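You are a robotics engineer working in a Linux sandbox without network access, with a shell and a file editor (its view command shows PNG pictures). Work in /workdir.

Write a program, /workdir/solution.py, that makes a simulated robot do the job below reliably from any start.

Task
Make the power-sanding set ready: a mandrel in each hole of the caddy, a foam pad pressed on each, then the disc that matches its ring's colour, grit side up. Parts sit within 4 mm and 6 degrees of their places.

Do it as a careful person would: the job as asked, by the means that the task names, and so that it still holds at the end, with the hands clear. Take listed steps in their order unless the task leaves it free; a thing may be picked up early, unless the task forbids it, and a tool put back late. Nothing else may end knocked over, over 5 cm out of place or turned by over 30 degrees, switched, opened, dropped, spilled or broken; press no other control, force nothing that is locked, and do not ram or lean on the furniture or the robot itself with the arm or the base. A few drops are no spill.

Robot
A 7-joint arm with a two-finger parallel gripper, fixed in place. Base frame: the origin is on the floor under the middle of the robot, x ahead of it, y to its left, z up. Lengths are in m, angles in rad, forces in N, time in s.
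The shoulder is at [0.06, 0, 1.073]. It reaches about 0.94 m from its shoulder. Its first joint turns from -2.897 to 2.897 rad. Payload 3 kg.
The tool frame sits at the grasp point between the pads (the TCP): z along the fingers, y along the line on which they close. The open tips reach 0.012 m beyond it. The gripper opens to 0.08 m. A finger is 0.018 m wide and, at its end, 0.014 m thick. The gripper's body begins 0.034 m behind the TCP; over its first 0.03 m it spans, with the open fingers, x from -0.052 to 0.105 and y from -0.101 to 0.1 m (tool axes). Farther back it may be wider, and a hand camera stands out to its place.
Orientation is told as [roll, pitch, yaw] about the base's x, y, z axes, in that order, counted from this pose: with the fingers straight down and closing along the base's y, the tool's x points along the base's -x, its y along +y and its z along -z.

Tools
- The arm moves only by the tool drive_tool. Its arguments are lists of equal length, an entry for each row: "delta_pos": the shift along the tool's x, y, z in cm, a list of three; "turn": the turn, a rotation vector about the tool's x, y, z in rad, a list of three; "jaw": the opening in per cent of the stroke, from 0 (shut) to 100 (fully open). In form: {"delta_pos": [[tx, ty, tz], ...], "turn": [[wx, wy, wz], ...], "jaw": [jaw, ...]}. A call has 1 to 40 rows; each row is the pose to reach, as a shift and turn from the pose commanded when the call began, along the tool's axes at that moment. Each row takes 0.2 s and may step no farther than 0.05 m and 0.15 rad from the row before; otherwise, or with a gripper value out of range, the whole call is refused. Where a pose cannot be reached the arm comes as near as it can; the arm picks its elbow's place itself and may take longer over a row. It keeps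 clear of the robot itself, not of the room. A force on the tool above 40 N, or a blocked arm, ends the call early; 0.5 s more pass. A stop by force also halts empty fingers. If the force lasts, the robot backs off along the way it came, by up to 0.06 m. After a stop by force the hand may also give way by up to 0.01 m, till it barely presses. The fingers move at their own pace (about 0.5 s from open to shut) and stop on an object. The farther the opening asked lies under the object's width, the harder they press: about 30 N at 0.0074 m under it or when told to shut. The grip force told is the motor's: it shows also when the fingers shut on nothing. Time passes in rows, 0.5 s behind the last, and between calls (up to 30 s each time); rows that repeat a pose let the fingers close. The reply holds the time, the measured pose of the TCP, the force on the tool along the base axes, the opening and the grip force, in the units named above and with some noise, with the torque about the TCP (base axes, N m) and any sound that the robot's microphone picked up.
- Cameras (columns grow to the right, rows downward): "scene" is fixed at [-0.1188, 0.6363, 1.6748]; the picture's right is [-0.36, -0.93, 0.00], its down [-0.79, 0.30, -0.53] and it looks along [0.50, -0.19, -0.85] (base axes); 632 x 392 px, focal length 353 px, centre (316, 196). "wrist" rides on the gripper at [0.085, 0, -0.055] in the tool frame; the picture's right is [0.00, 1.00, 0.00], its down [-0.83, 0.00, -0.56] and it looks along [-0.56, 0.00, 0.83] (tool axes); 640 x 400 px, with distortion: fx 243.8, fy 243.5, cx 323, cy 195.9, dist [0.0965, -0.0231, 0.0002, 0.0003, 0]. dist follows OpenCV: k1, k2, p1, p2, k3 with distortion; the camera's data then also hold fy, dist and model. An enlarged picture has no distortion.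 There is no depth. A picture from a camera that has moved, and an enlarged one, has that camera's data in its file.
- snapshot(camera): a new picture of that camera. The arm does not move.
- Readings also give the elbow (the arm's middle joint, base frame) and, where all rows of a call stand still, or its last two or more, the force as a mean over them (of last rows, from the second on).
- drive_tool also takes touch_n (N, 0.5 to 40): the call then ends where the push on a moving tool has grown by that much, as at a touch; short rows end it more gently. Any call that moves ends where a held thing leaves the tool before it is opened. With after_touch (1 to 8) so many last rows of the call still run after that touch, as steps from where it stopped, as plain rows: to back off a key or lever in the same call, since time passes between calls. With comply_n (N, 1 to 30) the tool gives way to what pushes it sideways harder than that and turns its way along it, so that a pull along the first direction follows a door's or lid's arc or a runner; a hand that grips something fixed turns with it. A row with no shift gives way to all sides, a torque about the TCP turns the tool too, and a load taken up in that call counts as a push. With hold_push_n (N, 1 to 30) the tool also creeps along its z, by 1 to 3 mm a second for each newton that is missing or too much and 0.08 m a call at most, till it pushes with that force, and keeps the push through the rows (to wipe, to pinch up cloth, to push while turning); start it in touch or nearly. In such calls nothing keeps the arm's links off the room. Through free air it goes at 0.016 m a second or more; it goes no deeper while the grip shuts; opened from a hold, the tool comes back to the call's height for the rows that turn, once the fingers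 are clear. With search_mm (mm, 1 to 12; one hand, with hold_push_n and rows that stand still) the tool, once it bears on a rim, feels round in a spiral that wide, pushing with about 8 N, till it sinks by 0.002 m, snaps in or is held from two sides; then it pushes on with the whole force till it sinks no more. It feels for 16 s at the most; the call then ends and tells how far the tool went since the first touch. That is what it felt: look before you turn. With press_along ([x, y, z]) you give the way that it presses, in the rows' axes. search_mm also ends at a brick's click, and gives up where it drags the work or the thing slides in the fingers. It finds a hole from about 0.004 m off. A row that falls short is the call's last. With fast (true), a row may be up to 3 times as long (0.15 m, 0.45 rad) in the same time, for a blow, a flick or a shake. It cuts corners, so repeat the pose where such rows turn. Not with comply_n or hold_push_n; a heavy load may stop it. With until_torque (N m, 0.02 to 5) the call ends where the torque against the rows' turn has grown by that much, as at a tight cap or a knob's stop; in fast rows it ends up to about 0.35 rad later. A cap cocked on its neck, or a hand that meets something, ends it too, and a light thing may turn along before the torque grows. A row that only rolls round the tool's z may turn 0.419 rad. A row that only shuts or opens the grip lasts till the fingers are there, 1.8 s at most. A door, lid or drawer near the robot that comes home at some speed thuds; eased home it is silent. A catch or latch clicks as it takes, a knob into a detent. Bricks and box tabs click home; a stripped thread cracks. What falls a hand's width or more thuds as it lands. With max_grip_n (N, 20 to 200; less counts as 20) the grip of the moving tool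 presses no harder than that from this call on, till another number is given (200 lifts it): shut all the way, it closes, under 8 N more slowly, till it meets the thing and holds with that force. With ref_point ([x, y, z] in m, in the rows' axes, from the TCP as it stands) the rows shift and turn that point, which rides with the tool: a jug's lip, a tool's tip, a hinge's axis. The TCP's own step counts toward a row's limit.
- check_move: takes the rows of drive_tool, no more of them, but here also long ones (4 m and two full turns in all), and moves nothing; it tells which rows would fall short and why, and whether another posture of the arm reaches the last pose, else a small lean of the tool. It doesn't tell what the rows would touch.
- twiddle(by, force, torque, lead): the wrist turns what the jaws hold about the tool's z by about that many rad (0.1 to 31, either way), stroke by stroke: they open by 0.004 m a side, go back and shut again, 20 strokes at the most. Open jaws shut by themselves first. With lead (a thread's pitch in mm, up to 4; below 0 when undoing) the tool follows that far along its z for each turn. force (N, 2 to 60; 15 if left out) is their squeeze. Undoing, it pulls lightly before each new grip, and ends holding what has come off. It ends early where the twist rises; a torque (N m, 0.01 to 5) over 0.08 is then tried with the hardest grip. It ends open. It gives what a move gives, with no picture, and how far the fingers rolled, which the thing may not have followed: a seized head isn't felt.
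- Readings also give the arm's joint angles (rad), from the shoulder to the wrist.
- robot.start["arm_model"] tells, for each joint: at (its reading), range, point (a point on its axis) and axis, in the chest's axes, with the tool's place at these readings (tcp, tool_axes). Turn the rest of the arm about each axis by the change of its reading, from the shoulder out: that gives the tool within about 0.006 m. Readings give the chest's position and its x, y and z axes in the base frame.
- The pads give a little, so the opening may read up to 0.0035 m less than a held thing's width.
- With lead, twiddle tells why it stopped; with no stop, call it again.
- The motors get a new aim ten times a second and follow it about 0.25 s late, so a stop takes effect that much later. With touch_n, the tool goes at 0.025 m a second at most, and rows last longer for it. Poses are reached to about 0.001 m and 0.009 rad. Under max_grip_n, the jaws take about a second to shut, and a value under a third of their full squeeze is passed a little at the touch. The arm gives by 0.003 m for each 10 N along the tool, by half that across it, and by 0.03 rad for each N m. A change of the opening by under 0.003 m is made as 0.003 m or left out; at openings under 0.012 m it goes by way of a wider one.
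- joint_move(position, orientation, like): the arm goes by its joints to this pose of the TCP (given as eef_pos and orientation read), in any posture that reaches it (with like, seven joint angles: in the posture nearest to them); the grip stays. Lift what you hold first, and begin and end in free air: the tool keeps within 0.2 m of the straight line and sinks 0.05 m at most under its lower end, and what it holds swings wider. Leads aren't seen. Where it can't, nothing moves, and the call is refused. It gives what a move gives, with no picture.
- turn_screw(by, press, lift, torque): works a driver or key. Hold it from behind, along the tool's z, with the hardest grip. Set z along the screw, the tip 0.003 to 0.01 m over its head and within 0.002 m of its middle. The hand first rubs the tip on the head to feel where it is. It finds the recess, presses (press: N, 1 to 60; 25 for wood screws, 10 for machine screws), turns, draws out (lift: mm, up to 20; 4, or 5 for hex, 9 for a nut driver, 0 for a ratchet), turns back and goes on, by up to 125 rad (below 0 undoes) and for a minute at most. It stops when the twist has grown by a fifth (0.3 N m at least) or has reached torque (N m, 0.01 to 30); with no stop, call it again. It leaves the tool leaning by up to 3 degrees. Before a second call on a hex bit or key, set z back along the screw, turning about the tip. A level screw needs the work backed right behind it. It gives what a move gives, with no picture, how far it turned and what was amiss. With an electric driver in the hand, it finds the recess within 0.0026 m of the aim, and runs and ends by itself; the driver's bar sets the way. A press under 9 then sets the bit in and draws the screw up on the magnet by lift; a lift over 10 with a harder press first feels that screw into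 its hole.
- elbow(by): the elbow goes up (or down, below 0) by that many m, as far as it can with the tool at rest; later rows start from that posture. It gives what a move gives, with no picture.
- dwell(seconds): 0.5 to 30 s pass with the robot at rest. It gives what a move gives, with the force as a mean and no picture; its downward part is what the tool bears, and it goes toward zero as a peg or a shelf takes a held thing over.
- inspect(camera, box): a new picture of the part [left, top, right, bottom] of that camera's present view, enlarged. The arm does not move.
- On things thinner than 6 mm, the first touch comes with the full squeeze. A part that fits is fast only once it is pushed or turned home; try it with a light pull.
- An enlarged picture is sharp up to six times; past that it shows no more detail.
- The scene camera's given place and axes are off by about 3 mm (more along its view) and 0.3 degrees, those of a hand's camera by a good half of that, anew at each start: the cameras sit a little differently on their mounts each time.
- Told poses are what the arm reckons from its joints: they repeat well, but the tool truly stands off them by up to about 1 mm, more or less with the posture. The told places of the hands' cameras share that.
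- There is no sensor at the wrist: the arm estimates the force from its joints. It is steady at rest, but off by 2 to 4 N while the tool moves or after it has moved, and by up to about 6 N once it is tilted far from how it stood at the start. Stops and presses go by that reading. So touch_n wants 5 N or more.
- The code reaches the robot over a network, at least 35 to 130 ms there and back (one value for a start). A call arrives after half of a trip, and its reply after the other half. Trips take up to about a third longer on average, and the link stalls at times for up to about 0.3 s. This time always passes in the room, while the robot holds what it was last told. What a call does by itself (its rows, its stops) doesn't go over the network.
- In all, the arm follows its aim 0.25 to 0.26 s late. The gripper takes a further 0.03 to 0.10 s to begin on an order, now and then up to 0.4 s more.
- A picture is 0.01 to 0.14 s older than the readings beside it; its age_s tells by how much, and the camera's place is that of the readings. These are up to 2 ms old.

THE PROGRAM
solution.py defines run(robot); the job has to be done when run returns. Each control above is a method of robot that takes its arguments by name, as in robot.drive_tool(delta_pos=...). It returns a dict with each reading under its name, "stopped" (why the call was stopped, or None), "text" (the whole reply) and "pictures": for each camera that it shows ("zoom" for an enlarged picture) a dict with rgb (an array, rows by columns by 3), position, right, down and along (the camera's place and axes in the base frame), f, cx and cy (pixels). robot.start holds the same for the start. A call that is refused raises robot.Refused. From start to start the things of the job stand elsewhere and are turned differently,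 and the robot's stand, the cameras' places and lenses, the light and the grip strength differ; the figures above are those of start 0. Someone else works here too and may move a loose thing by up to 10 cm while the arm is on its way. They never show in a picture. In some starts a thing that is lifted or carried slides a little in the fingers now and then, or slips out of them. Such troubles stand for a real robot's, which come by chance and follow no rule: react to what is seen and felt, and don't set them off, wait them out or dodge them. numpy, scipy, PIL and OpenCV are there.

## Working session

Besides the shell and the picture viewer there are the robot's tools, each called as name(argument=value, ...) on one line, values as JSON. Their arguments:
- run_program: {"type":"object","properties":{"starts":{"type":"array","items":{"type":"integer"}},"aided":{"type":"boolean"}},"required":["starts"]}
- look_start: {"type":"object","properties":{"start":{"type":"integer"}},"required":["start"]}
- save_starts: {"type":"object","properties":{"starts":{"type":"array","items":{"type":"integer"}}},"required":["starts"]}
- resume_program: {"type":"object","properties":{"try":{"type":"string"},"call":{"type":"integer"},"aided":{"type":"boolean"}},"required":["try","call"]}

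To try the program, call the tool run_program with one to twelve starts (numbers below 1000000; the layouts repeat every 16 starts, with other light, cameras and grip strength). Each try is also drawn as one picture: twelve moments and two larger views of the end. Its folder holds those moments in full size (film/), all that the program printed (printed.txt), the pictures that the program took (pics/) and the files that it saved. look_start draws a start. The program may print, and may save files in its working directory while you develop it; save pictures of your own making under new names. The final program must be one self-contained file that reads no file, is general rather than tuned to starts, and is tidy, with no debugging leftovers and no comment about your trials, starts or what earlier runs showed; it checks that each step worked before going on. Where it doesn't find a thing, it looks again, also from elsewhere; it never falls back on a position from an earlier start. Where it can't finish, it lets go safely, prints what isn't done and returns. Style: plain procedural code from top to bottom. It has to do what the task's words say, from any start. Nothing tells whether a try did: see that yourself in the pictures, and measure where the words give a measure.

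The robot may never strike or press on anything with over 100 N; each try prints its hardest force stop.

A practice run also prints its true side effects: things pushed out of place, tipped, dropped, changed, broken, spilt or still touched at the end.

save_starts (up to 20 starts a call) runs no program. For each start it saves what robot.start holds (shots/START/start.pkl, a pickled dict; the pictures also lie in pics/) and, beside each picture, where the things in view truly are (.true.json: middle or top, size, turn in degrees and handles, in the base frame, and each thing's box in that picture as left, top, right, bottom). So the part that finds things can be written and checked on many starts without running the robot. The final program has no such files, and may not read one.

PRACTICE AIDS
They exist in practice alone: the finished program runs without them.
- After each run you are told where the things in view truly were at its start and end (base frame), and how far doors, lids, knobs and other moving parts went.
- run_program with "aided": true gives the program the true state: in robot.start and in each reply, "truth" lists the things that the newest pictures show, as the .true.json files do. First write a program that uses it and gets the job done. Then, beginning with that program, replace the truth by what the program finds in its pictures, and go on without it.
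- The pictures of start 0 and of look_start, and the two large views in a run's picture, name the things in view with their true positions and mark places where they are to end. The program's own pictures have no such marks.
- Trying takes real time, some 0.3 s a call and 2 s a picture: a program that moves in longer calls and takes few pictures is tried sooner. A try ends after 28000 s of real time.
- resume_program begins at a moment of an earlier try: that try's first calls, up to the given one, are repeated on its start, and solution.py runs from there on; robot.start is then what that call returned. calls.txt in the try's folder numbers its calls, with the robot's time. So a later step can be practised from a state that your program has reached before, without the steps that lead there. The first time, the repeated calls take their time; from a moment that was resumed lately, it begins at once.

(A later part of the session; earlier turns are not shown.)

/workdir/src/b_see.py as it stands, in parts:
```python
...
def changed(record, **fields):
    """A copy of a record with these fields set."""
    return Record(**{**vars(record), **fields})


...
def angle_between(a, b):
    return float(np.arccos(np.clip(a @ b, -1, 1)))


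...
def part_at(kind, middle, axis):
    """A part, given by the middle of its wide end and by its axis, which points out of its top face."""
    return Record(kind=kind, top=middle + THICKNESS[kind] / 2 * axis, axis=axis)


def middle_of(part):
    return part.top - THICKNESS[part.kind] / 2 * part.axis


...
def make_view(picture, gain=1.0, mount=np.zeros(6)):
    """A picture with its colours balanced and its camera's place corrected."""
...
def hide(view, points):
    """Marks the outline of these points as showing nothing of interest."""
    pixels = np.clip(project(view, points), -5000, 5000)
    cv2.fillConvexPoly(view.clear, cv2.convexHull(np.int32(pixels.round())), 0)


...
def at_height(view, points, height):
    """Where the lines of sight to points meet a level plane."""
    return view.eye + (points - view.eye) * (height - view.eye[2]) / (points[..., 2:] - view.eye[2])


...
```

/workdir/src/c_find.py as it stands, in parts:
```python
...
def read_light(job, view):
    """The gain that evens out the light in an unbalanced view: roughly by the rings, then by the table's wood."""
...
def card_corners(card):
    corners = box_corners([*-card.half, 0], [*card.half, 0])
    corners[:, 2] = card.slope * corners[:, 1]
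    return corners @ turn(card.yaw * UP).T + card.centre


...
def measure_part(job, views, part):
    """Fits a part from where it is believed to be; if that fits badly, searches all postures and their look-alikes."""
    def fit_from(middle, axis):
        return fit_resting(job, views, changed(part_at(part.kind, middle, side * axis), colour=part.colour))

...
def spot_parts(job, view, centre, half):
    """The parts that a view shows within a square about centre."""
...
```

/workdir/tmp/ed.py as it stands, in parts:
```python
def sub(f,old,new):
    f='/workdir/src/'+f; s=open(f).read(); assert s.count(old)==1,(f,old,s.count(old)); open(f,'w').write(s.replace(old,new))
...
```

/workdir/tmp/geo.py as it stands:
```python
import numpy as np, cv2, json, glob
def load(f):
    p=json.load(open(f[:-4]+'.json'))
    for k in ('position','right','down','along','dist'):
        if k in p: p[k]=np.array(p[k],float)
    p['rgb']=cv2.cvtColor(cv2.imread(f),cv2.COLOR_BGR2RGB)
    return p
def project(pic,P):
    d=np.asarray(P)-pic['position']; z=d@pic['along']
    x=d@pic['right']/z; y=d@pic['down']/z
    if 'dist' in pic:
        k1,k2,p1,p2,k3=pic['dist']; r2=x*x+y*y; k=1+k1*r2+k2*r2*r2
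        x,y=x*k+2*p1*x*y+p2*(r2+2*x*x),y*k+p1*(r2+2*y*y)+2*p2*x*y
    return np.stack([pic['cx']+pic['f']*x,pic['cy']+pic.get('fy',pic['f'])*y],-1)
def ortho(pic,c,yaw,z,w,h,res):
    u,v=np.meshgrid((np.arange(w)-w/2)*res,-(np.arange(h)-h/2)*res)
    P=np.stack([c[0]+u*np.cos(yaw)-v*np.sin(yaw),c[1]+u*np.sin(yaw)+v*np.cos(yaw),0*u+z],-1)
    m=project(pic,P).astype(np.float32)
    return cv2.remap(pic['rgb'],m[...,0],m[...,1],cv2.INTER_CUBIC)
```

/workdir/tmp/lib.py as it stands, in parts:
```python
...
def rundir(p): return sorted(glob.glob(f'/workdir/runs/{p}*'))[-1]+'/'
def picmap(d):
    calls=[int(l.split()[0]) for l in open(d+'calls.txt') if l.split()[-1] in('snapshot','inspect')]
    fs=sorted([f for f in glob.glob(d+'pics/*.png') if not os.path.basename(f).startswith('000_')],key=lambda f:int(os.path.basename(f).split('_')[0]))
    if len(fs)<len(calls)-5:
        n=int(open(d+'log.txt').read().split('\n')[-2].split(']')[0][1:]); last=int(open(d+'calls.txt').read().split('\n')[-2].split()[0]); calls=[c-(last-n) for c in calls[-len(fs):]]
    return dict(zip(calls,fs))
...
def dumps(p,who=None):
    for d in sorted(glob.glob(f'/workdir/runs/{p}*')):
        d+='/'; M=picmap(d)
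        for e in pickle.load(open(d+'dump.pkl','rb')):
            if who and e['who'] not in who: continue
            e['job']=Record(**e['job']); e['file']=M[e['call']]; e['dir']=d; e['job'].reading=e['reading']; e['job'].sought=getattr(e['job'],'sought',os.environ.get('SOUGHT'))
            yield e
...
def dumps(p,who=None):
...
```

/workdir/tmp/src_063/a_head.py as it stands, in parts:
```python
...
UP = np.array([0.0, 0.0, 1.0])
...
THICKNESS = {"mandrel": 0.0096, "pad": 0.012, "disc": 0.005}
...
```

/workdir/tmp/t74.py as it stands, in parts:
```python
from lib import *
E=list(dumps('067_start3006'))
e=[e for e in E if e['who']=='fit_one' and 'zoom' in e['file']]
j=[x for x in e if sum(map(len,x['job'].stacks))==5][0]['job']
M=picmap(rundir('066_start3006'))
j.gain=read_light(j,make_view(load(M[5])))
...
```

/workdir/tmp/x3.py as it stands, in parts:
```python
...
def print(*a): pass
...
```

```bash
cd /workdir && head -c 29000 src/e_job.py
```

```text
# ---------------------------------------------------------------- getting to know the table

def overview(job, direction, radius=0.56, lean=-0.22):
    mend_posture(job)
    travel(job, *high_pose(job, direction, radius, lean))
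    return look(job)


def locate_caddy(job):
    """The caddy's rough pose from the fixed camera or, if the arm hides it, from a look round as well. Or None."""
    for direction in (None, 0.7, 0.0, 1.3, 0.35, 1.0, -0.35):
        views = [] if direction is None else [overview(job, direction, 0.42, 0.0)]
        for view in [*views, make_view(job.robot.snapshot(camera="scene")["pictures"]["scene"])]:
            pose, share = search_caddy(view, SHOULDER + [0.4, 0.1, 0.0], 0.75, np.arange(0.66, 0.92, 0.03))
            if share > 0.7:
                return pose
    return None


def set_caddy(job, pose):
    job.caddy, job.table = pose, pose[2] - CADDY_HEIGHT


def follow_caddy(job, view):
    """Checks the caddy's place, and follows it with what stands on it if it has moved. Returns whether it was seen."""
    view = without(view, in_hand(job))

    def fit(pose):
        stacked = [Record(kind=kind, top=top_at(place, kind), axis=UP)
                   for place, stack in zip(hole_places(pose), job.stacks) for kind in KINDS[:len(stack)]]
        return fit_caddy([without(view, stacked)], pose, 0.005, 0.001)

    pose, share = fit(job.caddy)
    if share < 0.7:
        pose, share = fit(search_caddy(view, job.caddy, 0.3, [job.caddy[2]])[0])
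    if share < 0.7:
        return False
    pose[2:] = job.caddy[2], job.caddy[3] + (pose[3] - job.caddy[3] + np.pi / 2) % np.pi - np.pi / 2
    shifts = hole_places(pose) - hole_places(job.caddy)
    if np.linalg.norm(shifts, axis=1).max() > 0.002:
        job.caddy = pose
        for shift, stack in zip(shifts, job.stacks):
            for part in stack:
                part.top = part.top + shift
    return True


def is_stacked(job, view, part):
    """Whether a part that a view shows is one of those that are already in their places."""
    return any(np.linalg.norm(at_height(view, middle_of(part), middle_of(other)[2]) - middle_of(other)) < 0.008
               for other in stacked_parts(job) if other.kind == part.kind)


def take_stock(job, view, centre, half):
    """Brings the list of loose parts up to date with what a view shows."""
    for part in spot_parts(job, view, centre, half):
        middle = middle_of(part)
        near = [other for other in job.loose if np.linalg.norm(middle_of(other) - middle) < 0.035]
        if is_stacked(job, view, part) or (part.colour == "white" and any(shows_back(view, other) for other in near)):
            continue
        same = next((other for other in near if other.kind == part.kind), None)
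        if same is None:
            job.loose.append(part)
            continue
        moved = part.whole and part.share > 0.8 and np.linalg.norm((middle_of(same) - middle)[:2]) > 0.02
        if moved or part.trust > same.trust:
            vars(same).update(vars(part))


def survey(job):
    """Looks over the whole table, from other places each time, and lists the trays and the loose parts anew."""
    rounds, index = divmod(job.surveys, len(STATIONS))
    job.surveys += 1
    ahead = azimuth(job.caddy) + (0.0, 0.15, -0.15)[rounds % 3]
    views = [overview(job, ahead + direction, radius, lean) for direction, radius, lean in STATIONS[index]]
    follow_caddy(job, views[0])
    if job.tabletop is None:
        job.tabletop, job.trays = find_table(job, views), find_trays(job, views)
        job.walls = walls_at(job.tabletop)
    job.loose = []
    for view in views:
        take_stock(job, view, view.eye, 0.4)


def look_round(job, point):
    """Looks for loose parts about a point, from nearby and from three sides."""
    mend_posture(job)
    for prefer in (-1.0, 0.9, 2.8):
        if look_from(job, np.array([*point[:2], job.caddy[2]]), 0.24, -0.15, prefer):
            take_stock(job, look(job), point, 0.25)


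def study_table(job):
    """Finds the caddy, the colours of its rings, the card and the camera's true place. Returns whether it could."""
    pose = locate_caddy(job)
    if pose is None:
        return False
    set_caddy(job, pose)
    move(job, np.array([*job.position[:2], max(job.position[2], job.table + 0.36)]))
    ahead, job.gain = azimuth(pose), 1.0
    view = overview(job, ahead, np.clip(np.linalg.norm((pose[:3] - SHOULDER)[:2]), 0.42, 0.56))
    pose, share = search_caddy(view, pose, 0.3, pose[2] + np.array([-0.03, 0.0, 0.03]))
    if share < 0.7:
        return False
    set_caddy(job, pose)
    job.gain = read_light(job, view)
    views = [look(job)]
    for direction, radius in ((0.0, 0.62), (0.0, 0.7), (0.45, 0.62), (-0.45, 0.62)):
        views.append(overview(job, ahead + direction, radius))
        job.card = find_card(job, views)
        if job.card:
            break

    views = []
    for yaw, lean in ((-1.2, 0.0), (0.0, 0.25), (0.0, -0.45), (1.4, 0.0), (2.8, 0.0)):
        look_from(job, pose[:3], 0.25, lean, yaw)
        views.append(look(job))
    pose, mount, share = fit_mount(views, pose)
    if share < 0.8:
        return False
    if read_rings(views, pose).index("red") > 2:
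        pose[3] += np.pi
    set_caddy(job, pose)
    job.mount, job.rings = mount, read_rings(views, pose)
    return True


def forget(job, part):
    job.loose = [other for other in job.loose if other is not part]


# ---------------------------------------------------------------- picking up

def grip_for(kind, lean, style):
    """Where a part sits in the leaning hand: at one of four depths, or flat with the fingertips above its underside."""
    if style != "flat":
        grip = leaning([0, 0, {"deep": GRIP_DEPTH[kind], "medium": 0.007, "shallow": 0.01, "tip": 0.018}[style]], lean)
        depth = THICKNESS[kind] / 2
    else:
        grip = leaning([0.004 * np.sign(lean) if kind == "disc" else 0, 0, 0.008], lean)
        depth = (THICKNESS[kind] - (0.0022 if kind == "pad" else 0.001)
                 - (FINGER_END - grip.top[2]) * np.cos(lean) - (FINGER_HALF - abs(grip.top[0])) * abs(np.sin(lean)))
    return Record(kind=kind, top=grip.top + depth * grip.axis, axis=grip.axis, jaw=GRIP[kind])


def turned_over(grip):
    return changed(part_at(grip.kind, middle_of(grip), -grip.axis), jaw=grip.jaw)


def shank_grip(lean):
    """Where an overturned mandrel sits in the leaning hand that holds it by its shank."""
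    axis = -leaning(np.zeros(3), lean).axis
    return Record(kind="mandrel", top=GRIP_DEPTH["shank"] * axis, axis=axis, jaw=GRIP["shank"])


def is_raised(job, part):
    """Whether a disc lies level on one of the posts in its tray."""
    return part.kind == "disc" and angle_between(part.axis, UP) < 0.45 and 0.018 < part.top[2] - job.table < 0.03


def grips_for(job, part):
    """The grips that suit the way in which a part rests, each with its cost, the cheapest first."""
    tilt = angle_between(part.axis, UP)
    if 0.45 < tilt < np.pi - 0.45:
        styles, leans = {"deep": 0.0, "shallow": 0.5}, [*LEANS, *STEEP_LEANS]
    elif tilt < 0.45 and part.kind == "mandrel":
        styles, leans = {"deep": 0.0, "medium": 0.4, "flat": 2.0}, LEANS
    elif is_raised(job, part):
        styles, leans = {"deep": 0.0, "flat": 0.5}, LEANS
    else:
        styles, leans = {"flat": 0.0}, LEANS
    grips = [(grip_for(part.kind, lean, style), toll) for style, toll in styles.items() for lean in leans]
    if 0.7 < tilt < np.pi - 0.7:
        grips += [(grip_for(part.kind, lean, "tip"), 3.0) for lean in STEEP_LEANS]
    if tilt > 1:
        grips += [(turned_over(grip), toll) for grip, toll in grips]
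    if tilt > 1.8 and part.kind == "mandrel":
        grips += [(shank_grip(lean), -2.0) for lean in leans]
    for grip, toll in grips:
        grip.cost = 1.5 * angle_between(grip.axis, -UP) ** 2 + toll + 4 * (tilt > 2.7 and grip.axis[0] < -0.01)
    return sorted((grip for grip, _ in grips if part_points(grip)[:, 2].min() > -0.031), key=lambda grip: grip.cost)


def top_at(place, kind):
    """Where the top of a part belongs over the hole at this place."""
    return place + sum(RISE[other] for other in KINDS[:KINDS.index(kind) + 1]) * UP


def seat_of(job, hole):
    """Where the top of the next part at a hole belongs."""
    stack = job.stacks[hole]
    return (stack[-1].top if stack else hole_places(job.caddy)[hole]) + RISE[KINDS[len(stack)]] * UP


def holes_for(job, part):
    """The holes that are ready for this part, the farthest first."""
    holes = [hole for hole, stack in enumerate(job.stacks)
             if len(stack) == KINDS.index(part.kind) and (part.kind != "disc" or job.rings[hole] == part.colour)]
    return sorted(holes, key=lambda hole: -np.linalg.norm(seat_of(job, hole) - SHOULDER))


def plan_placing(job, part, grip):
    """The best pose, with its hole, in which the hand can seat a part that it holds in this grip; or None."""
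    poses = []
    for hole in holes_for(job, part):
        pose = best_pose(job, grip, seat_of(job, hole), UP, RELEASE, obstacles(job, [part, *job.stacks[hole]]))
        if pose:
            pose.hole, pose.cost = hole, pose.cost + job.misses[hole]
            poses.append(pose)
            if pose.cost < 0.4:
                break
    return min(poses, key=lambda pose: pose.cost, default=None)


def plan_grasp(job, part):
    """The best pose in which to take a part: if possible one that lets it be seated without a new grip. Or None."""
    best = None
    for opening, toll in ((OPEN, 0.0), (RELEASE, 2.5)):
        for grip in grips_for(job, part):
            if best and toll + grip.cost > best.cost:
                break
            grasp = best_pose(job, grip, part.top, part.axis, opening, obstacles(job, [part]))
            if grasp is None or (best and toll + grip.cost + grasp.cost > best.cost):
                continue
            placing = plan_placing(job, part, grip)
            grasp.grip, grasp.opening = grip, opening
            grasp.cost += toll + grip.cost + (placing.cost if placing else 8)
            if best is None or grasp.cost < best.cost:
                best = grasp
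    return best


def remeasure(job, part, views):
    """Measures a loose part anew, by the last two views if they agree. Returns whether it is still there."""
    fit = measure_part(job, views[-2:], part)
    if fit.share < 0.75 and len(views) > 1:
        fit = best_fit([fit, measure_part(job, views[-1:], part)])
    if fit.share < 0.6 or is_stacked(job, views[-1], fit):
        forget(job, part)
        if part.share > 0.8:
            job.lost.append(part)
        return False
    vars(part).update(vars(fit))
    return True


def identify(job, part):
    """Tells by its rim whether what looks like the white disc is a pad or a disc on its back, and notes it so."""
    look_from(job, middle_of(part), 0.14, 0.4, axis=part.axis)
    view = look(job, middle_of(part))
    if not remeasure(job, part, [view]) or angle_between(part.axis, unit(view.eye - part.top)) < 0.45:
        return
    fits = []
    for kind in ("disc", "pad"):
        back = view.eye + (part.top - view.eye) * PROFILE[kind][0][0] / PROFILE["disc"][0][0]
        fits.append(fit_part([view], Record(kind=kind, top=back - THICKNESS[kind] * part.axis, axis=-part.axis)))
    fit = best_fit(fits)
    around = PROFILE[fit.kind][0][0] * spokes(fit.axis, 72)
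    rim = fit.top + around[np.argsort(around @ (fit.top - view.eye))[:16]]
    front, middle, back = (median_colour(view, rim - depth * fit.axis) for depth in (0.0008, 0.0022, 0.0042))
    if middle[1] > 0.45:
        vars(part).update(vars(fit), colour="orange" if fit.kind == "pad" else nearest_hue(middle[0], HUES))
    elif fit.kind == "disc" and back[2] < front[2]:
        vars(part).update(vars(fit))


def aligned(job, grip, top, axis):
    """The pose nearest to the hand's present one that brings a grip onto top and axis."""
    now = job.axes @ grip.axis
    side = np.cross(now, axis)
    axes = turn(side * angle_between(now, axis) / max(np.linalg.norm(side), 1e-9)) @ job.axes
    return top - axes @ grip.top, axes


def grasp_holds(job, part, grasp):
    """Whether a planned grasp still suits the part as it was last measured."""
    position, axes = aligned(job, grasp.grip, part.top, part.axis)
    gap = clearances(obstacles(job, [part]), grasp.opening, [(position, axes)]).min()
    return (np.linalg.norm(position - grasp.position) < 0.02
            and np.linalg.norm(rotation_between(axes, grasp.axes)) < 0.15
            and gap > min(grasp.gap, 0.002) - 0.002 and stretch_of(position, axes) < REACH[1] + 0.002)


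def reach_for(job, part, views):
    """Brings the open fingers round a loose part, measuring it on the way down. Returns the grip, or None."""
    for _ in range(5):
        grasp = plan_grasp(job, part)
        if grasp is None:
            return None
        job.jaw = grasp.opening
        if not travel(job, grasp.position + 0.05 * UP - 0.05 * grasp.axes[:, 2], grasp.axes, grasp):
            continue
        for height in (0.03, 0.0):
            views.append(look(job, middle_of(part)))
            if not remeasure(job, part, views):
                return None
            if not grasp_holds(job, part, grasp):
                break
            position, axes = aligned(job, grasp.grip, part.top, part.axis)
            move(job, position + height * UP, axes, touch_n=8)
        else:
            seen = fit_part([look(job, middle_of(part))], part, 0.004, (0.004, 0.004, 0.001, 0.03, 0.03))
            if seen.share > 0.5 and np.linalg.norm(job.position - position) < 0.004:
                move(job, position + (seen.top - part.top) * [1, 1, 0], axes)
                return grasp.grip
            if seen.share > 0.5:
                job.out_of_reach.append(grasp)
            move(job, job.position + 0.06 * UP)
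    return None


def is_holding(job):
    return job.reading["gripper_force"] > 2


def measure_held(job):
    """Measures how the part sits in the fingers. Returns whether it is still held."""
    part = in_hand(job)[0]
    view = look(job, middle_of(part), 0.038)
    part = in_hand(job)[0]
    across, width, spread = job.axes[:, 1], None, (0.0005, 0.0005, 0.003, 0.06, 0.03)
    if part.kind != "disc" and job.jaw > GRIP["shank"]:
        width = job.reading["gripper_width"] + 0.0004 + 2e-5 * job.reading["gripper_force"]
        spread = (0.0006, 0.0005, 0.003, 0.05 if part.kind == "mandrel" else 0.01, 0.02)
    starts = [part_at(part.kind, middle_of(part), turn(roll * np.cross(across, part.axis)) @ part.axis)
              for roll in ((0, -0.06, 0.06) if part.kind == "mandrel" else (0,))]
    best = best_fit(fit_part([view], start, 0.003, spread, across, width) for start in starts)
    if best.share < 0.85:
        stay(job, 2)
        aside = np.cross(across, unit(part.top - view.eye))
        for shift, tilt in [(shift, tilt) for tilt in (0, -0.2, 0.2, -0.45, 0.45) for shift in (0, -0.003, 0.003)]:
            start = part_at(part.kind, middle_of(part) + shift * aside, turn(tilt * across) @ part.axis)
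            fit = fit_part([view], start, 0.004, (0.002, 0.0005, 0.004, spread[3], 0.1), across, width)
            if fit.share > best.share + 0.06:
                best = fit
    if best.share > 0.45:
        job.held.top, job.held.axis = (best.top - job.position) @ job.axes, best.axis @ job.axes
    return is_holding(job)


def draw_out(job):
    """If the held part reaches under a mandrel's head, draws it out sideways, so that it won't lift the mandrel."""
    def is_free(shift):
        return all(gaps_to(head, points + shift).min() > 0 for head in heads)

    heads = [block(stack[0].top - THICKNESS["mandrel"] * UP, radius=0.027) for stack in job.stacks if stack]
    points, stacks = part_points(in_hand(job)[0]), [part_block(part) for part in stacked_parts(job)]
    if is_free(0.0):
        return
    for shift in filter(is_free, sorted(level_grid(np.zeros(3), 0.045, 0.005).reshape(-1, 3), key=np.linalg.norm)):
        way = [(job.position + 0.002 * UP + share * shift, job.axes) for share in np.linspace(0, 1, 9)]
        if clearances(stacks, job.reading["gripper_width"], way).min() > -0.002:
            drive(job, way)
            return


def pick_up(job, part, views):
    """Takes a loose part and lifts it. Returns whether the fingers closed on it."""
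    grip = reach_for(job, part, views)
    if grip is None:
        return False
    set_jaw(job, grip.jaw)
    stay(job)
    if not is_holding(job):
        let_go(job)
        return False
    forget(job, part)
    job.held = Record(kind=part.kind, colour=part.colour, top=grip.top, axis=grip.axis)
    draw_out(job)
    move(job, job.position + 0.02 * UP, step=0.01)
    return True


def let_go(job):
    job.held = None
    set_jaw(job, *np.arange(RELEASE, job.jaw + 0.003, -0.004)[::-1], RELEASE)
    move(job, job.position + 0.05 * UP, step=0.025)
    job.jaw = OPEN


def free_spots(job):
    """Places on the bare table, within easy reach, that have room all round, each with its cost, the cheapest first."""
    points = level_grid(np.array([*job.caddy[:2], job.table]), 0.7, 0.01).reshape(-1, 3)
    points = points[np.abs(np.linalg.norm((points - SHOULDER)[:, :2], axis=1) - 0.61) < 0.19]
    room = np.min([gaps_to(thing, points - UP) for thing in [*obstacles(job)[1:], *job.walls]]
                  + [inside_table(job, points) - 0.015], axis=0)
    costs = np.exp((0.035 - room) / 0.012) + 0.6 * np.linalg.norm(points - job.position, axis=1)
    spots = []
    for index in sorted(np.flatnonzero(room > 0.03), key=lambda index: costs[index]):
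        if len(spots) < 40 and all(np.linalg.norm(points[index] - other) > 0.035 for other, _ in spots):
            spots.append((points[index], costs[index]))
    return spots


def rolling_way(job, position, axis):
    """The hand's places as it rolls a held part, which has this axis, over its rim on the table."""
    end = position - 0.04 * unit(axis * [1, 1, 0])
    end[2] = min(end[2], job.table + 0.024)
    return np.linspace(position, end, 13)[1:] - ROLL_PUSH * UP


def regrip_cost(job, spot, axis):
    """How awkward a mandrel is to take again, once it has fallen over on a spot in the direction of its axis."""
    lying = turn(LYING["mandrel"] * unit(np.cross(UP, axis) + 1e-9)) @ UP
    poses = [best_pose(job, grip_for("mandrel", lean, "deep"), spot + 0.025 * UP, lying, OPEN, obstacles(job))
             for lean in (-0.6, 0.6)]
    return min([3.0] + [pose.cost for pose in poses if pose])


def plan_setting_down(job):
    """An easy pose in which the held part touches a free spot, turned nearly as it will come to lie; or None."""
    kind, points, options = job.held.kind, part_points(job.held), []
    for lean in np.radians(np.arange(-64, 45, 4)):
        grip = leaning(points.mean(0), lean)
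        floor = (np.vstack([points, fingertips(job)]) @ grip.axis).min()
        grip.top += (floor - grip.top @ grip.axis) * grip.axis
        tilt = angle_between(grip.axis, job.held.axis)
        grip.overturned = tilt > TIPPING[kind]
        if (hand_points(RELEASE) @ grip.axis).min() > floor - 0.002:
            options.append((grip, 2.5 * abs(tilt - LYING[kind]) + 1.5 * grip.overturned))
    best, pairs = None, sorted(product(options, free_spots(job)), key=lambda pair: pair[0][1] + pair[1][1])
    for (grip, misfit), (spot, toll) in pairs:
        if best and best.cost < misfit + toll + 0.5:
            break
        for prefer in (1.6, -1.2):
            pose = best_pose(job, grip, spot + 0.001 * UP, UP, RELEASE, obstacles(job), prefer)
            if pose is None:
                continue
            axis = pose.axes @ job.held.axis
            way = [(place, pose.axes) for place in rolling_way(job, pose.position, axis)]
            if grip.overturned and clearances(obstacles(job), RELEASE, way).min() < 0.002:
                continue
            pose.cost += misfit + toll + (regrip_cost(job, spot, axis) if kind == "mandrel" else 0)
            if best is None or pose.cost < best.cost:
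                best = pose
    return best


def set_aside(job):
    """Sets the held part down on a free spot and lets go.

    If it would fall on its back, its rim is first drawn along the table, so that it rolls over in the fingers.
    """
    for _ in range(4):
        pose = is_holding(job) and plan_setting_down(job)
        if not pose or travel(job, pose.position + 0.02 * UP, pose.axes, pose):
            break
    part = in_hand(job)[0]
    rest = job.position + (job.table - min(part_points(part)[:, 2].min(), job.position[2] - 0.008)) * UP
    if is_holding(job):
        move(job, rest, step=0.01, touch_n=14)
    if is_holding(job) and job.position[2] < rest[2] + 0.002 and angle_between(part.axis, UP) > TIPPING[part.kind]:
        drive(job, [(place, job.axes) for place in rolling_way(job, rest, part.axis)])
    let_go(job)


# ---------------------------------------------------------------- seating

def measure_seat(job, hole):
    """Where the held part's top belongs at a hole, by a close look at the ring or the topmost part; or None."""
    stack, place = job.stacks[hole], hole_places(job.caddy)[hole]
    view = look(job, stack[-1].top if stack else place, 0.05)
    view = without(view, in_hand(job))
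    if stack:
        fit = fit_part([view], changed(stack[-1], axis=UP), 0.003, (0.004, 0.004, 0.0015, 0.02, 0.02))
        place, share = fit.top + (stack[0].top - fit.top) * [0.5, 0.5, 0], fit.share
    else:
        place, share = fit_edges([view], lambda values, _: ring_edges([values]), place,
                                 [0.005, 0.005, 0.0015], np.geomspace(0.005, 0.0005, 7))
    return place + RISE[KINDS[len(stack)]] * UP if share > 0.5 else None


def lower_mandrel(job, position, axes):
    """Puts the held mandrel's shank into the hole under it, feeling for the hole if it bears on the rim.

    Returns whether the shank is in.
    """
    entry = position + (SHANK - 0.005) * UP
    free = stay(job, 2)
    move(job, entry, axes, 0.004)
    if stay(job, 2)[2] - free[2] > 4.5 or job.position[2] > entry[2] + 0.0012:
        move(job, job.position + 0.002 * UP)
        stay(job, 4, hold_push_n=8, search_mm=5, press_along=(-UP @ job.axes).tolist())
    if job.position[2] < entry[2] + 0.002:
        move(job, np.array([*job.position[:2], position[2] - 0.001]), step=0.005, touch_n=10)
    return job.position[2] < entry[2] - 0.005


def lower_flat(job, position, axes, top):
    """Sets a pad or a disc down, but keeps the fingertips off the face that it is to rest on."""
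    tips = fingertips(job) @ axes.T + position - top
    room = tips[np.linalg.norm(tips[:, :2], axis=1) < 0.027, 2].min(initial=1.0) + RISE[job.held.kind]
    move(job, position + max(-0.001, 0.0005 - room) * UP, axes, 0.002, touch_n=6)


def seat(job):
    """Carries the held part to its place and sets it down there. Returns the hole, or None."""
    lift = (SHANK if job.held.kind == "mandrel" else 0.0) * UP
    for _ in range(4):
        pose = measure_held(job) and plan_placing(job, job.held, job.held)
        if not pose:
            return None
        aside = 0.04 * unit(np.cross(pose.axes[:, 1], UP))
        if not travel(job, pose.position + lift + 0.025 * UP + aside, pose.axes, pose):
            continue
        planned = seat_of(job, pose.hole)
        follow_caddy(job, look(job))
        if np.linalg.norm(seat_of(job, pose.hole) - planned) > 0.015:
            continue
        top = measure_seat(job, pose.hole)
        if top is None:
            job.misses[pose.hole] += 1
            look_from(job, job.caddy[:3], 0.3)
            follow_caddy(job, look(job))
            continue
        for height in (0.014, 0.007):
            if not measure_held(job):
                return None
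            position, axes = aligned(job, job.held, top, UP)
            move(job, position + lift + height * UP, axes, 0.025)
        if job.held.kind != "mandrel":
            lower_flat(job, position, axes, top)
            return pose.hole
        move(job, position + lift + 0.003 * UP, axes)
        if lower_mandrel(job, position, axes):
            return pose.hole
        move(job, np.array([*job.position[:2], position[2] + SHANK + 0.02]), step=0.01)
    return None


def fit_topmost(view, kind, top):
    """Fits the topmost part of a stack: twice, for the rims below it may draw the first fit toward the camera."""
    spread = (0.004, 0.004, 0.003, 0.05, 0.05)
    first = fit_part([view], Record(kind=kind, top=top, axis=UP), 0.004, spread)
    farther = at_height(view, first.top, top[2]) + 0.001 * unit((top - view.eye) * [1, 1, 0])
    return best_fit([first, fit_part([view], Record(kind=kind, top=farther, axis=UP), 0.0012, spread)])


def is_seated(job, hole, part, slack=FAST_SLACK):
    """Measures a part at a hole, from elsewhere too if in doubt. Returns whether it sits straight in its place."""
    place = top_at(hole_places(job.caddy)[hole], part.kind)
    for prefer in (None, 0.0, 1.6):
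        if prefer is not None:
            look_from(job, place, 0.16, 0.0, prefer)
            follow_caddy(job, look(job))
            place = top_at(hole_places(job.caddy)[hole], part.kind)
        view = look(job, place)
        fit = fit_topmost(view, part.kind, place)
        if (fit.share > 0.6 and face_colour(view, fit) == part.colour and np.linalg.norm((fit.top - place)[:2]) < slack
                and abs(fit.top[2] - place[2]) < 0.003 and angle_between(fit.axis, UP) < np.radians(4.5)):
            part.top, part.axis = fit.top, fit.axis
            return True
    return False


def press(job, hole):
    """Presses the topmost part at a hole with the shut fingertips. Returns whether the full push was felt."""
    part = job.stacks[hole][-1]
    for lean in LEANS[:7]:
        grip = leaning([0, 0, FINGER_END], lean)
        pose = best_pose(job, grip, part.top - 0.001 * UP, UP, 0.0, obstacles(job, job.stacks[hole]))
        if pose and pose.cost < 1.5:
            break
    else:
        return False
    pose.position += FINGER_HALF * abs(np.sin(lean)) * UP
    job.jaw = 0.0
    if not travel(job, pose.position + 0.035 * UP, pose.axes, pose):
        return False
    move(job, pose.position + 0.007 * UP, pose.axes)
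    free = stay(job, 3)
    move(job, pose.position, pose.axes, 0.004)
    stay(job, 14, hold_push_n=PRESS + float(np.clip(free[2], -2, 5)), press_along=(-UP @ job.axes).tolist())
    push, sunk = stay(job, 3)[2] - free[2], pose.position[2] - job.position[2]
    move(job, job.position + 0.01 * UP, step=0.002)
    move(job, pose.position + 0.025 * UP, step=0.01)
    job.jaw = OPEN
    move(job, pose.position + 0.07 * UP, step=0.02)
    return push > 0.8 * PRESS and abs(sunk) < 0.004


def make_fast(job, hole, part):
    """Checks a part that lies at a hole and presses it on. Returns whether it is in its place and fast."""
    if not is_seated(job, hole, part, min(SLACK[part.kind] + 0.0002 * job.misses[hole], FAST_SLACK)):
        job.misses[hole] += 1
        return False
    forget(job, part)
    job.stacks[hole].append(part)
    if part.kind == "mandrel" or (any(press(job, hole) for _ in range(3)) and is_seated(job, hole, part)):
        return True
    job.stacks[hole].pop()
    return False


def fit_one(job, part, kind):
    """Takes one loose part, if it proves to be of this kind, to its place, makes it fast and checks it."""
    job.attempts.append(middle_of(part))
    job.in_vain = True
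    mend_posture(job)
    look_from(job, middle_of(part), 0.19)
    take_stock(job, look(job), part.top, 0.18)
    views = [look(job, middle_of(part), 0.055)]
    if not remeasure(job, part, views):
        return
    if part.colour == "white" and not is_raised(job, part) and not shows_back(views[0], part):
        identify(job, part)
    for hole in holes_for(job, part):
        if np.linalg.norm(seat_of(job, hole) - part.top) < 0.005 and make_fast(job, hole, part):
            return
    if part.kind != kind or not holes_for(job, part) or not pick_up(job, part, views):
        return
    job.in_vain = False
    hole = seat(job)
    if hole is None and is_holding(job):
        set_aside(job)
    else:
        let_go(job)
    if hole is None or not make_fast(job, hole, part):
        look_round(job, job.position)


def next_part(job, kind):
    """The loose part to take next: one that lies on the caddy, then those that need room for a leaning hand.

    Doubtful finds and parts that were tried before come late; last come white faces, which may be a part's back.
    After an attempt in vain, the surest find comes first.
    """
    def tries(part):
        return sum(np.linalg.norm(place - middle_of(part)) < 0.02 for place in job.attempts)

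    def rank(part):
        if job.in_vain:
            return tries(part), -part.share
        awkward = angle_between(part.axis, UP) + 5 * max(0.0, np.linalg.norm((part.top - SHOULDER)[:2]) - 0.77)
        return (tries(part), gaps_to(caddy_block(job), part.top - UP) > 0, p
```

```bash
cd /workdir && tail -c +29001 src/e_job.py; cd tmp; cat t12.py; echo ------; cat t32.py; echo -----; cat lib.py
```

```text
art.share < 0.75,
                -awkward if awkward > 0.15 else np.linalg.norm(part.top - job.caddy[:3]))

    parts = [part for part in job.loose if part.kind == kind and holes_for(job, part) and tries(part) < 5]
    if not parts and kind != "mandrel":
        parts = [part for part in job.loose if part.colour == "white" and tries(part) < 2]
    return min(parts, key=rank, default=None)


def fit_all(job, kind):
    """Fits parts of one kind until no hole is ready for one, or until none can be found."""
    searches, job.lost = 0, []
    while any(len(stack) == KINDS.index(kind) for stack in job.stacks) and searches < 4 and len(job.attempts) < 80:
        part = next_part(job, kind)
        if part is not None:
            fit_one(job, part, kind)
            continue
        job.sought = kind
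        if job.lost:
            look_round(job, job.lost.pop().top)
        else:
            if searches % 2:
                look_round(job, job.caddy[:3])
            else:
                survey(job)
            searches += 1
        job.sought = None


def check_stacks(job):
    """Looks at the top of every stack once more, and strikes off what is no longer in its place."""
    for hole, stack in enumerate(job.stacks):
        if stack and look_from(job, stack[-1].top, 0.16) and not is_seated(job, hole, stack[-1]):
            stack.pop()


def run(robot):
    job = Record(robot=robot, jaw=OPEN, held=None, gain=1.0, mount=np.zeros(6), table=robot.start["eef_pos"][2] - 0.3,
                 caddy=None, card=None, tabletop=None, walls=[], trays=[], loose=[], lost=[], sought=None, surveys=0,
                 stacks=[[] for _ in HOLES], misses=[0 for _ in HOLES], out_of_reach=[], attempts=[], in_vain=False)
    note(job, robot.start)
    job.camera = make_view(robot.start["pictures"]["wrist"])
    job.camera.eye, job.camera.axes = (job.camera.eye - job.position) @ job.axes, job.camera.axes @ job.axes
    if not any(study_table(job) for _ in range(3)):
        print("Not done: the caddy was not found.")
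        return
    survey(job)
    for _ in range(2):
        for kind in KINDS:
            fit_all(job, kind)
        check_stacks(job)
        if all(len(stack) == len(KINDS) for stack in job.stacks):
            break
    travel(job, *high_pose(job, azimuth(job.caddy)))
    for colour, stack in zip(job.rings, job.stacks):
        if len(stack) < len(KINDS):
            print(f"Not done: the {colour} ring lacks its {', '.join(KINDS[len(stack):])}.")
from lib import *
from multiprocessing import Pool
cv2.setNumThreads(1)
TR={'mandrel': 'sanding mandrel', 'pad': 'foam pad', 'disc': 'abrasive disc'}
def one(d):
    E=list(dumps(os.path.basename(d))); E=[e for e in E if e['dir']==d+'/']
    k=[i for i,e in enumerate(E) if e['who']=='fit_one'][0]
    job=E[k]['job']; T=[]
    for e in E[:k]:
        for t in e['truth']:
            if not any(np.linalg.norm(np.array(t['centre'])-u['centre'])<.005 for u in T): T.append(t)
    VV=[view_of(e) for e in E[k-5:k]]; old=job.trays; job.tabletop=find_table(job,VV); job.trays=find_trays(job,VV)
    tr='trays %d'%len(job.trays)+(' dev %.0f'%(1e3*max(min(np.abs(np.r_[a.centre-b.centre,a.half-b.half]).max() for b in job.trays) for a in old)) if old and job.trays else '')
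    job.loose=[]; t0=time.process_time(); out=[]
    for e in E[k-5:k]: v=view_of(e); take_stock(job,v,v.eye,.4)
    errs=[]
    for name in TR.values():
        n=sum(t['name']==name for t in T)
        for p in sorted([p for p in job.loose if TR[p.kind]==name and min(np.linalg.norm((p.top-t['centre'])[:2]) for t in T if t['name']==name)>.06],key=lambda p:-p.share)[:6-n]: p.extra=1
    cen=lambda p:p.top-p.axis*(.0235 if p.kind=='mandrel' else THICKNESS[p.kind]/2)
    for p in job.loose:
        t=min([t for t in T if t['name']==TR[p.kind]],key=lambda t:np.linalg.norm(cen(p)-t['centre'])); e=np.linalg.norm(cen(p)-t['centre']); tl=np.degrees(angle_between(p.axis,UP))
        if hasattr(p,'extra') and p.share>.75 and tl<20: continue
        if e>0.02: out.append('F %s %s t%.0f s%.2f e%.0f in%.0f'%(p.colour,np.int32(middle_of(p)*1e3),tl,p.share,e*1e3,1e3*min(gaps_to(b,part_points(p)).min() for b in [caddy_block(job),*job.trays])))
        else: errs.append((e*1e3,abs(tl-t['tilt'])))
    for t in T:
        L=[p for p in job.loose if TR[p.kind]==t['name']]
        if t['name'] in TR.values() and min([np.linalg.norm(cen(p)-t['centre']) for p in L]+[1])>0.02: out.append('MISSED %s %s %s'%(t['name'],t['centre'],t['tilt']))
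    return '%s %s t=%.0f max %s med %s %s'%(d[-12:],tr,time.process_time()-t0,np.max(errs,0).round(),np.median(errs,0).round(),'; '.join(out))
D=[d for p in sys.argv[1:] for d in sorted(glob.glob('/workdir/runs/%s*'%p)) if not d.endswith('024_start5')]
for r in Pool(os.cpu_count()).map(one,D): print(r)
------
from lib import *
from multiprocessing import Pool
cv2.setNumThreads(1)
R=pickle.load(open('tipped.pkl','rb'))
def one(k):
    e,p=R[k]; j=e['job']; v=view_of(e); j.sought=None
    if not hasattr(j,'tabletop') or j.tabletop is None: j.tabletop=block([.5,.3,j.table],0,[1,1])
    F=[q for q in spot_parts(j,v,at_height(v,p,j.table+.025),.06) if q.kind=='mandrel' and np.linalg.norm(middle_of(q)-p)<.04]
    q=part_at('mandrel',p,UP); q.colour='black'; f=measure_part(j,[v],q) if not F else F[0]
    c=np.int32(project(v,p)); r=int(.05*v.focal[0]/((p-v.eye)@v.axes[2])); im=cv2.copyMakeBorder(v.raw,r,r,r,r,0)
    im=cv2.resize(im[c[1]:c[1]+2*r,c[0]:c[0]+2*r],(130,130),interpolation=cv2.INTER_CUBIC)
    hsv=median_colour(v,middle_of(f)+.016*spokes(f.axis,24))
    return bool(F),im,'%d %s %d d%.2f s%.2f t%.0f %s %s'%(k,e['dir'][-13:],e['call'],np.linalg.norm(v.eye-p),f.share,np.degrees(angle_between(f.axis,UP)),face_colour(v,f),hsv)
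O=Pool(2).map(one,range(len(R)))
print(sum(o[0] for o in O),'of',len(O))
for o in O:
    if not o[0]: print(o[2])
M=[o for o in O if not o[0]]
sheet([o[1] for o in M],12,130,.7,[o[2].split()[0] for o in M])
-----
import sys,glob,json,pickle,time
exec(''.join(open(f).read() for f in sorted(glob.glob('/workdir/src/[a-y]_*.py'))))
from geo import load
def truths():
    for f in sorted(glob.glob('/workdir/runs/00[89]_*/truth.json'),key=lambda f:int(f.split('start')[1].split('/')[0])):
        yield f[:-10],json.load(open(f))['things']
def true_pose(T):
    c=[t for t in T if t['name']=='mandrel caddy'][0]; y=np.radians(c['yaw'])
    return np.array([*(np.array(c['centre'])+0.008*heading(y+np.pi/2)+[0,0,.018]),y])
np.set_printoptions(precision=3,suppress=True,linewidth=170)
import os
def rundir(p): return sorted(glob.glob(f'/workdir/runs/{p}*'))[-1]+'/'
def picmap(d):
    calls=[int(l.split()[0]) for l in open(d+'calls.txt') if l.split()[-1] in('snapshot','inspect')]
    fs=sorted([f for f in glob.glob(d+'pics/*.png') if not os.path.basename(f).startswith('000_')],key=lambda f:int(os.path.basename(f).split('_')[0]))
    if len(fs)<len(calls)-5:
        n=int(open(d+'log.txt').read().split('\n')[-2].split(']')[0][1:]); last=int(open(d+'calls.txt').read().split('\n')[-2].split()[0]); calls=[c-(last-n) for c in calls[-len(fs):]]
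    return dict(zip(calls,fs))
def sheet(ims,cols=3,w=480,gamma=1.0,labels=None):
    ims=[cv2.resize(i,(w,int(w*i.shape[0]/i.shape[1])),interpolation=cv2.INTER_AREA) for i in ims]
    if labels:
        for i,l in zip(ims,labels): cv2.putText(i,str(l),(3,15),0,0.5,(255,255,0),1)
    while len(ims)%cols: ims.append(ims[0]*0)
    rows=[]
    for k in range(0,len(ims),cols):
        h=max(i.shape[0] for i in ims[k:k+cols]); rows.append(np.hstack([cv2.copyMakeBorder(i,0,h-i.shape[0],0,0,0) for i in ims[k:k+cols]]))
    cv2.imwrite('/workdir/tmp/a.png',(255*(np.vstack(rows)[...,::-1]/255)**gamma).astype(np.uint8))
def dumps(p,who=None):
    for d in sorted(glob.glob(f'/workdir/runs/{p}*')):
        d+='/'; M=picmap(d)
        for e in pickle.load(open(d+'dump.pkl','rb')):
            if who and e['who'] not in who: continue
            e['job']=Record(**e['job']); e['file']=M[e['call']]; e['dir']=d; e['job'].reading=e['reading']; e['job'].sought=getattr(e['job'],'sought',os.environ.get('SOUGHT'))
            yield e
def view_of(e):
    j=e['job']; pic=load(e['file']); v=make_view(pic,j.gain,j.mount); v.raw=pic['rgb']
    for low,high,_ in hand_boxes(e['reading']['gripper_width'])[:4]: hide(v,box_corners(low,high)@j.axes.T+j.position)
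    if j.card and 'wrist' in e['file']: hide(v,card_corners(j.card))
    return v
def dots(v,P,W,im,col=(0,255,0),r=14):
    for p,w in zip(project(v,P),W):
        if w>0: cv2.circle(im,tuple(np.int32(np.clip(p,-999,3000)*16)),r,col,-1,cv2.LINE_AA,4)
_fe=fit_edges; LAST={}
def fit_edges(views,model,*a):
    r=_fe(views,model,*a); LAST.update(model=model,values=r[0]); return r
def overlay(v,gamma=.6):
    im=(255*(v.raw/255)**gamma).astype(np.uint8); P,D,W=LAST['model'](LAST['values'],v); dots(v,P,W,im); return im
def overlay2(v,centre,half=.036,gamma=.5,z=3):
    P,D,W=LAST['model'](LAST['values'],v); px=project(v,P); n=unit(project(v,P+1e-4*D)-px)[:,::-1]*[1,-1]
    size=v.focal[0]/np.linalg.norm(v.eye-centre); gap,con=nearest_edges(v,px,n,max(2,.0004*size))
    ok=np.clip((con-.02)/.04,0,1)*np.clip(2-np.abs(gap)/max(.8,.0002*size),0,1)
    im=cv2.resize((255*(v.raw/255)**gamma).astype(np.uint8),None,fx=z,fy=z,interpolation=cv2.INTER_CUBIC)
    for p,w,o in zip(px,W,ok):
        if w>0: cv2.circle(im,tuple(np.int32(np.clip(p*z+(z-1)/2,-999,9000))),2 if w>.5 else 1,(0,255,0) if o>.5 else (255,0,0),-1)
    c=np.int32(project(v,centre)*z); r=int(half*size*z); im=cv2.copyMakeBorder(im,r,r,r,r,0)
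    return im[c[1]:c[1]+2*r,c[0]:c[0]+2*r].copy()
_dumps=dumps; _G={}
def dumps(p,who=None):
    first={}
    for e in _dumps(p):
        d=e['dir']; j=e['job']
        if d not in first: first[d]=e
        if j.caddy is not None and d not in _G and first[d]['who']=='overview' and first[d]['call']<12 and e is not first[d]:
            j0=first[d]['job']; g=j0.gain; j0.gain=1.0; _G[d]=read_light(j,view_of(first[d])); j0.gain=g
        if d in _G and not os.environ.get('OLDGAIN'): j.gain=_G[d]
        if not who or e['who'] in who: yield e
```

```bash
cd /workdir/tmp && python3 t74.py; cat ed.py; python3 t32.py | tail -30
```

```text
229 (array([0.512, 0.576, 0.742]), 179, 0.91) -> (array([0.511, 0.578, 0.741]), 179, 0.95) stacked False 0.1s
251 (array([0.512, 0.571, 0.744]), 177, 0.83) -> (array([0.512, 0.577, 0.741]), 179, 0.86) stacked False 0.1s
251 (array([0.504, 0.557, 0.787]), 7, 0.79) -> (array([0.513, 0.558, 0.787]), 2, 0.39) stacked False 0.7s
255 (array([0.512, 0.571, 0.744]), 177, 0.83) -> (array([0.512, 0.577, 0.741]), 179, 0.86) stacked False 0.1s
255 (array([0.504, 0.557, 0.787]), 7, 0.79) -> (array([0.512, 0.577, 0.741]), 179, 0.86) stacked False 0.8s
287 (array([0.51 , 0.57 , 0.752]), 178, 0.9) -> (array([0.513, 0.579, 0.787]), 9, 0.51) stacked False 0.7s
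229 aimed at [array([0.514, 0.572, 0.745]), array([0.517, 0.575, 0.785])] [0.527 0.588 0.947]
251 aimed at [array([0.52 , 0.559, 0.745]), array([0.52 , 0.542, 0.785])] [0.519 0.469 0.956]
255 aimed at [array([0.513, 0.575, 0.745]), array([0.513, 0.541, 0.785])] [0.513 0.448 0.897]
287 aimed at [array([0.508, 0.565, 0.745]), array([0.51 , 0.568, 0.785])] [0.522 0.582 0.959]
305 aimed at [array([0.514, 0.573, 0.745]), array([0.522, 0.541, 0.785])] [0.543 0.456 0.893]
def sub(f,old,new):
    f='/workdir/src/'+f; s=open(f).read(); assert s.count(old)==1,(f,old,s.count(old)); open(f,'w').write(s.replace(old,new))
def between(f,start,end,new):
    f='/workdir/src/'+f; s=open(f).read(); a=s.index(start); b=s.index(end,a) if end else len(s); open(f,'w').write(s[:a]+new+s[b:])multiprocessing.pool.RemoteTraceback: 
"""
Traceback (most recent call last):
  File "/workdir/tmp/t32.py", line 8, in one
    F=[q for q in spot_parts(j,v,at_height(v,p,j.table+.025),.06) if q.kind=='mandrel' and np.linalg.norm(middle_of(q)-p)<.04]
                  ~~~~~~~~~~^^^^^^^^^^^^^^^^^^^^^^^^^^^^^^^^^^^^^
  File "<string>", line 783, in spot_parts
AttributeError: 'types.SimpleNamespace' object has no attribute 'walls'
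"""

The above exception was the direct cause of the following exception:

Traceback (most recent call last):
  File "/workdir/tmp/t32.py", line 14, in <module>
    O=Pool(2).map(one,range(len(R)))
AttributeError: 'types.SimpleNamespace' object has no attribute 'walls'
```

```bash
cd /workdir/tmp && sed -i "s/e,p=R\[k\]; j=e\['job'\]; v=view_of(e); j.sought=None/e,p=R[k]; j=e['job']; v=view_of(e); j.sought=None; j.walls=getattr(j,'walls',[])/" t32.py && python3 t32.py > base32.txt; cat base32.txt | head -40; python3 t12.py 063 > base12.txt; cat base12.txt
cat > t75.py <<'E'
# how well an upside-down mandrel is found from poor guesses
from lib import *
E=list(dumps('067_start3006'))
e=[e for e in E if e['who']=='fit_one' and 'zoom' in e['file']]
j=[x for x in e if sum(map(len,x['job'].stacks))==5][0]['job']
M=picmap(rundir('066_start3006'))
j.gain=read_light(j,make_view(load(M[5]))); j.loose=[]
def V(c):
    p=load(M[c]); v=make_view(p,j.gain,j.mount)
    if 'wrist' in M[c]: hide(v,card_corners(j.card))
    return v
rng=np.random.default_rng(0)
true=np.array([.512,.577,.746])
for z in (228,229,250,251,254,255,286,287,305):
    v=V(z); out=[]
    for k in range(8):
        m=at_height(v,true+[*rng.normal(0,.006,2),0],j.table+.047)
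        p=changed(part_at('mandrel',m,UP),colour='black')
        f=measure_part(j,[v],p); out.append('%d/%.2f'%(np.degrees(angle_between(f.axis,UP)),f.share))
    print(z,' '.join(out), len([q for q in spot_parts(j,v,true,.08) if q.kind=='mandrel']))
E
python3 t75.py
```

```text
82 of 93
2 030_start120/ 33 d0.47 s0.48 t1 black [27.552  0.172  0.265]
28 s/034_start6/ 420 d0.54 s0.48 t0 black [103.257   0.017   0.179]
33 s/034_start6/ 451 d0.46 s0.55 t29 black [188.811   0.028   0.192]
34 s/034_start6/ 454 d0.48 s0.60 t0 black [187.995   0.052   0.175]
35 s/034_start6/ 457 d0.65 s0.63 t10 black [277.547   0.031   0.128]
43 s/034_start6/ 969 d0.53 s0.45 t0 black [170.615   0.01    0.176]
46 s/034_start6/ 992 d0.46 s0.59 t162 black [244.988   0.04    0.194]
47 s/034_start6/ 995 d0.48 s0.62 t0 mat [180.146   0.042   0.169]
67 035_start216/ 30 d0.46 s0.87 t68 black [224.89    0.088   0.253]
69 035_start216/ 36 d0.60 s0.84 t68 black [5.375 0.062 0.119]
75 035_start217/ 74 d0.19 s0.84 t67 black [231.862   0.09    0.274]
63_start2011 trays 5 dev 0 t=19 max [11. 15.] med [3. 2.] 
63_start2014 trays 5 dev 0 t=27 max [ 9. 13.] med [5. 3.] 
63_start2021 trays 5 dev 0 t=24 max [8. 9.] med [6. 3.] 
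63_start2024 trays 5 dev 0 t=17 max [10.  6.] med [4. 3.] 
63_start2025 trays 5 dev 0 t=24 max [11.  5.] med [6. 3.] F orange [868 158 772] t82 s0.69 e148 in6
63_start2026 trays 5 dev 0 t=26 max [ 8. 19.] med [4. 2.] 
63_start2027 trays 5 dev 0 t=20 max [9. 8.] med [3. 2.] 
63_start2028 trays 5 dev 0 t=14 max [9. 7.] med [5. 3.] 
63_start2029 trays 5 dev 0 t=15 max [10.  6.] med [5. 3.] 
63_start2030 trays 5 dev 0 t=33 max [ 9. 13.] med [5. 3.] F black [ 517 -617  785] t131 s0.75 e849 in218
63_start2031 trays 5 dev 0 t=22 max [ 9. 12.] med [4. 3.] 
63_start2032 trays 5 dev 0 t=19 max [16. 29.] med [5. 2.] F black [390 823 786] t2 s0.70 e128 in24
228 13/0.52 13/0.52 13/0.52 12/0.52 14/0.52 13/0.52 13/0.52 14/0.52 0
229 12/0.51 12/0.51 11/0.51 12/0.51 11/0.51 11/0.51 11/0.51 12/0.51 0
250 140/0.57 67/0.58 160/0.72 155/0.68 168/0.82 162/0.73 160/0.72 165/0.73 0
251 179/0.67 2/0.40 138/0.39 2/0.39 1/0.39 176/0.65 2/0.40 1/0.39 0
254 166/0.51 166/0.50 172/0.54 166/0.50 166/0.51 172/0.53 166/0.51 166/0.50 0
255 179/0.86 179/0.86 49/0.35 49/0.35 179/0.86 179/0.86 179/0.86 49/0.35 0
286 10/0.53 13/0.54 10/0.52 12/0.53 14/0.53 10/0.52 12/0.53 11/0.53 0
287 9/0.51 9/0.51 9/0.51 9/0.51 9/0.51 9/0.51 9/0.51 6/0.51 0
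305 179/0.86 171/0.40 171/0.40 179/0.86 0/0.32 179/0.85 171/0.40 179/0.86 1
```

```bash
cd /workdir && ./build.sh && cmp solution.py tmp/final_v1.py && echo SAME; grep -n "upright = " -B6 -A14 src/c_find.py
```

```text
1775 solution.py
SAME
216-        return best
217-    side = -1 if shows_back(view, part) else 1
218-    heights = job.table + np.array([0.003, 0.085])
219-    guesses = search_part(view, part.kind, colour_shown(view, part), middle_of(part), heights)
220-    found = sorted((fit_from(middle_of(guess), guess.axis) for guess in guesses), key=lambda fit: -fit.share)[:2]
221-    middle = middle_of(found[0])
222:    upright = [fit_from(at_height(view, middle, job.table + REST_HEIGHT[part.kind]), UP), fit_from(middle, UP)]
223-    for fit in found[:]:
224-        axis, sight = side * fit.axis, unit(view.eye - middle_of(fit))
225-        mirrored = 2 * (axis @ sight) * sight - axis
226-        twins = [mirrored, -mirrored, -axis] if part.kind == "mandrel" else [mirrored]
227-        found += [fit_from(middle_of(fit), twin) for twin in twins]
228-    for fit in upright:
229-        if fit.share > best.share + 0.04:
230-            best = fit
231-    fit = best_fit(found)
232-    return fit if fit.share > best.share + max(0.04, 0.25 * np.linalg.norm(view.eye - middle) - 0.02) else best
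233-
234-
235-def is_wanted(job, colour):
236-    """Whether a face of this colour may belong to a part that is not yet in place; a white one may be any back."""
```

```bash
cd /workdir/tmp && python3 - <<'E'
from ed import *
sub('c_find.py','''        found += [fit_from(middle_of(fit), twin) for twin in twins]
''','''        found += [fit_from(middle_of(fit), twin) for twin in twins]
    if part.kind == "mandrel":
        found.append(fit_from(at_height(view, middle, job.table + THICKNESS["mandrel"] / 2), -UP))
''')
E
python3 t75.py; python3 t74.py | head -6
```

```text
228 178/0.89 178/0.89 178/0.89 178/0.88 178/0.89 178/0.88 178/0.89 178/0.89 1
229 179/0.95 179/0.95 179/0.95 179/0.95 179/0.95 179/0.95 179/0.95 179/0.95 1
250 179/0.88 179/0.88 179/0.88 179/0.88 179/0.88 179/0.88 179/0.88 179/0.88 1
251 179/0.86 179/0.86 179/0.86 179/0.86 179/0.86 179/0.86 179/0.86 179/0.86 1
254 179/0.85 179/0.85 179/0.85 179/0.85 179/0.85 179/0.85 179/0.85 179/0.85 1
255 179/0.86 179/0.86 179/0.86 179/0.86 179/0.86 179/0.86 179/0.86 179/0.86 1
286 178/0.91 178/0.91 178/0.91 178/0.91 178/0.91 178/0.91 178/0.91 178/0.91 1
287 178/0.95 178/0.95 178/0.95 178/0.95 178/0.95 178/0.95 178/0.95 178/0.95 1
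305 179/0.86 179/0.86 179/0.85 179/0.86 179/0.85 179/0.85 179/0.86 179/0.86 1
229 (array([0.511, 0.578, 0.741]), 179, 0.88) -> (array([0.511, 0.578, 0.741]), 179, 0.95) stacked False 0.1s
251 (array([0.512, 0.577, 0.741]), 179, 0.88) -> (array([0.512, 0.577, 0.741]), 179, 0.86) stacked False 0.1s
251 (array([0.504, 0.557, 0.787]), 7, 0.79) -> (array([0.512, 0.577, 0.741]), 179, 0.86) stacked False 0.5s
255 (array([0.512, 0.577, 0.741]), 179, 0.85) -> (array([0.512, 0.577, 0.741]), 179, 0.86) stacked False 0.1s
255 (array([0.504, 0.557, 0.787]), 7, 0.79) -> (array([0.512, 0.577, 0.741]), 179, 0.86) stacked False 0.6s
287 (array([0.511, 0.578, 0.741]), 179, 0.91) -> (array([0.511, 0.578, 0.741]), 179, 0.95) stacked False 0.0s
```

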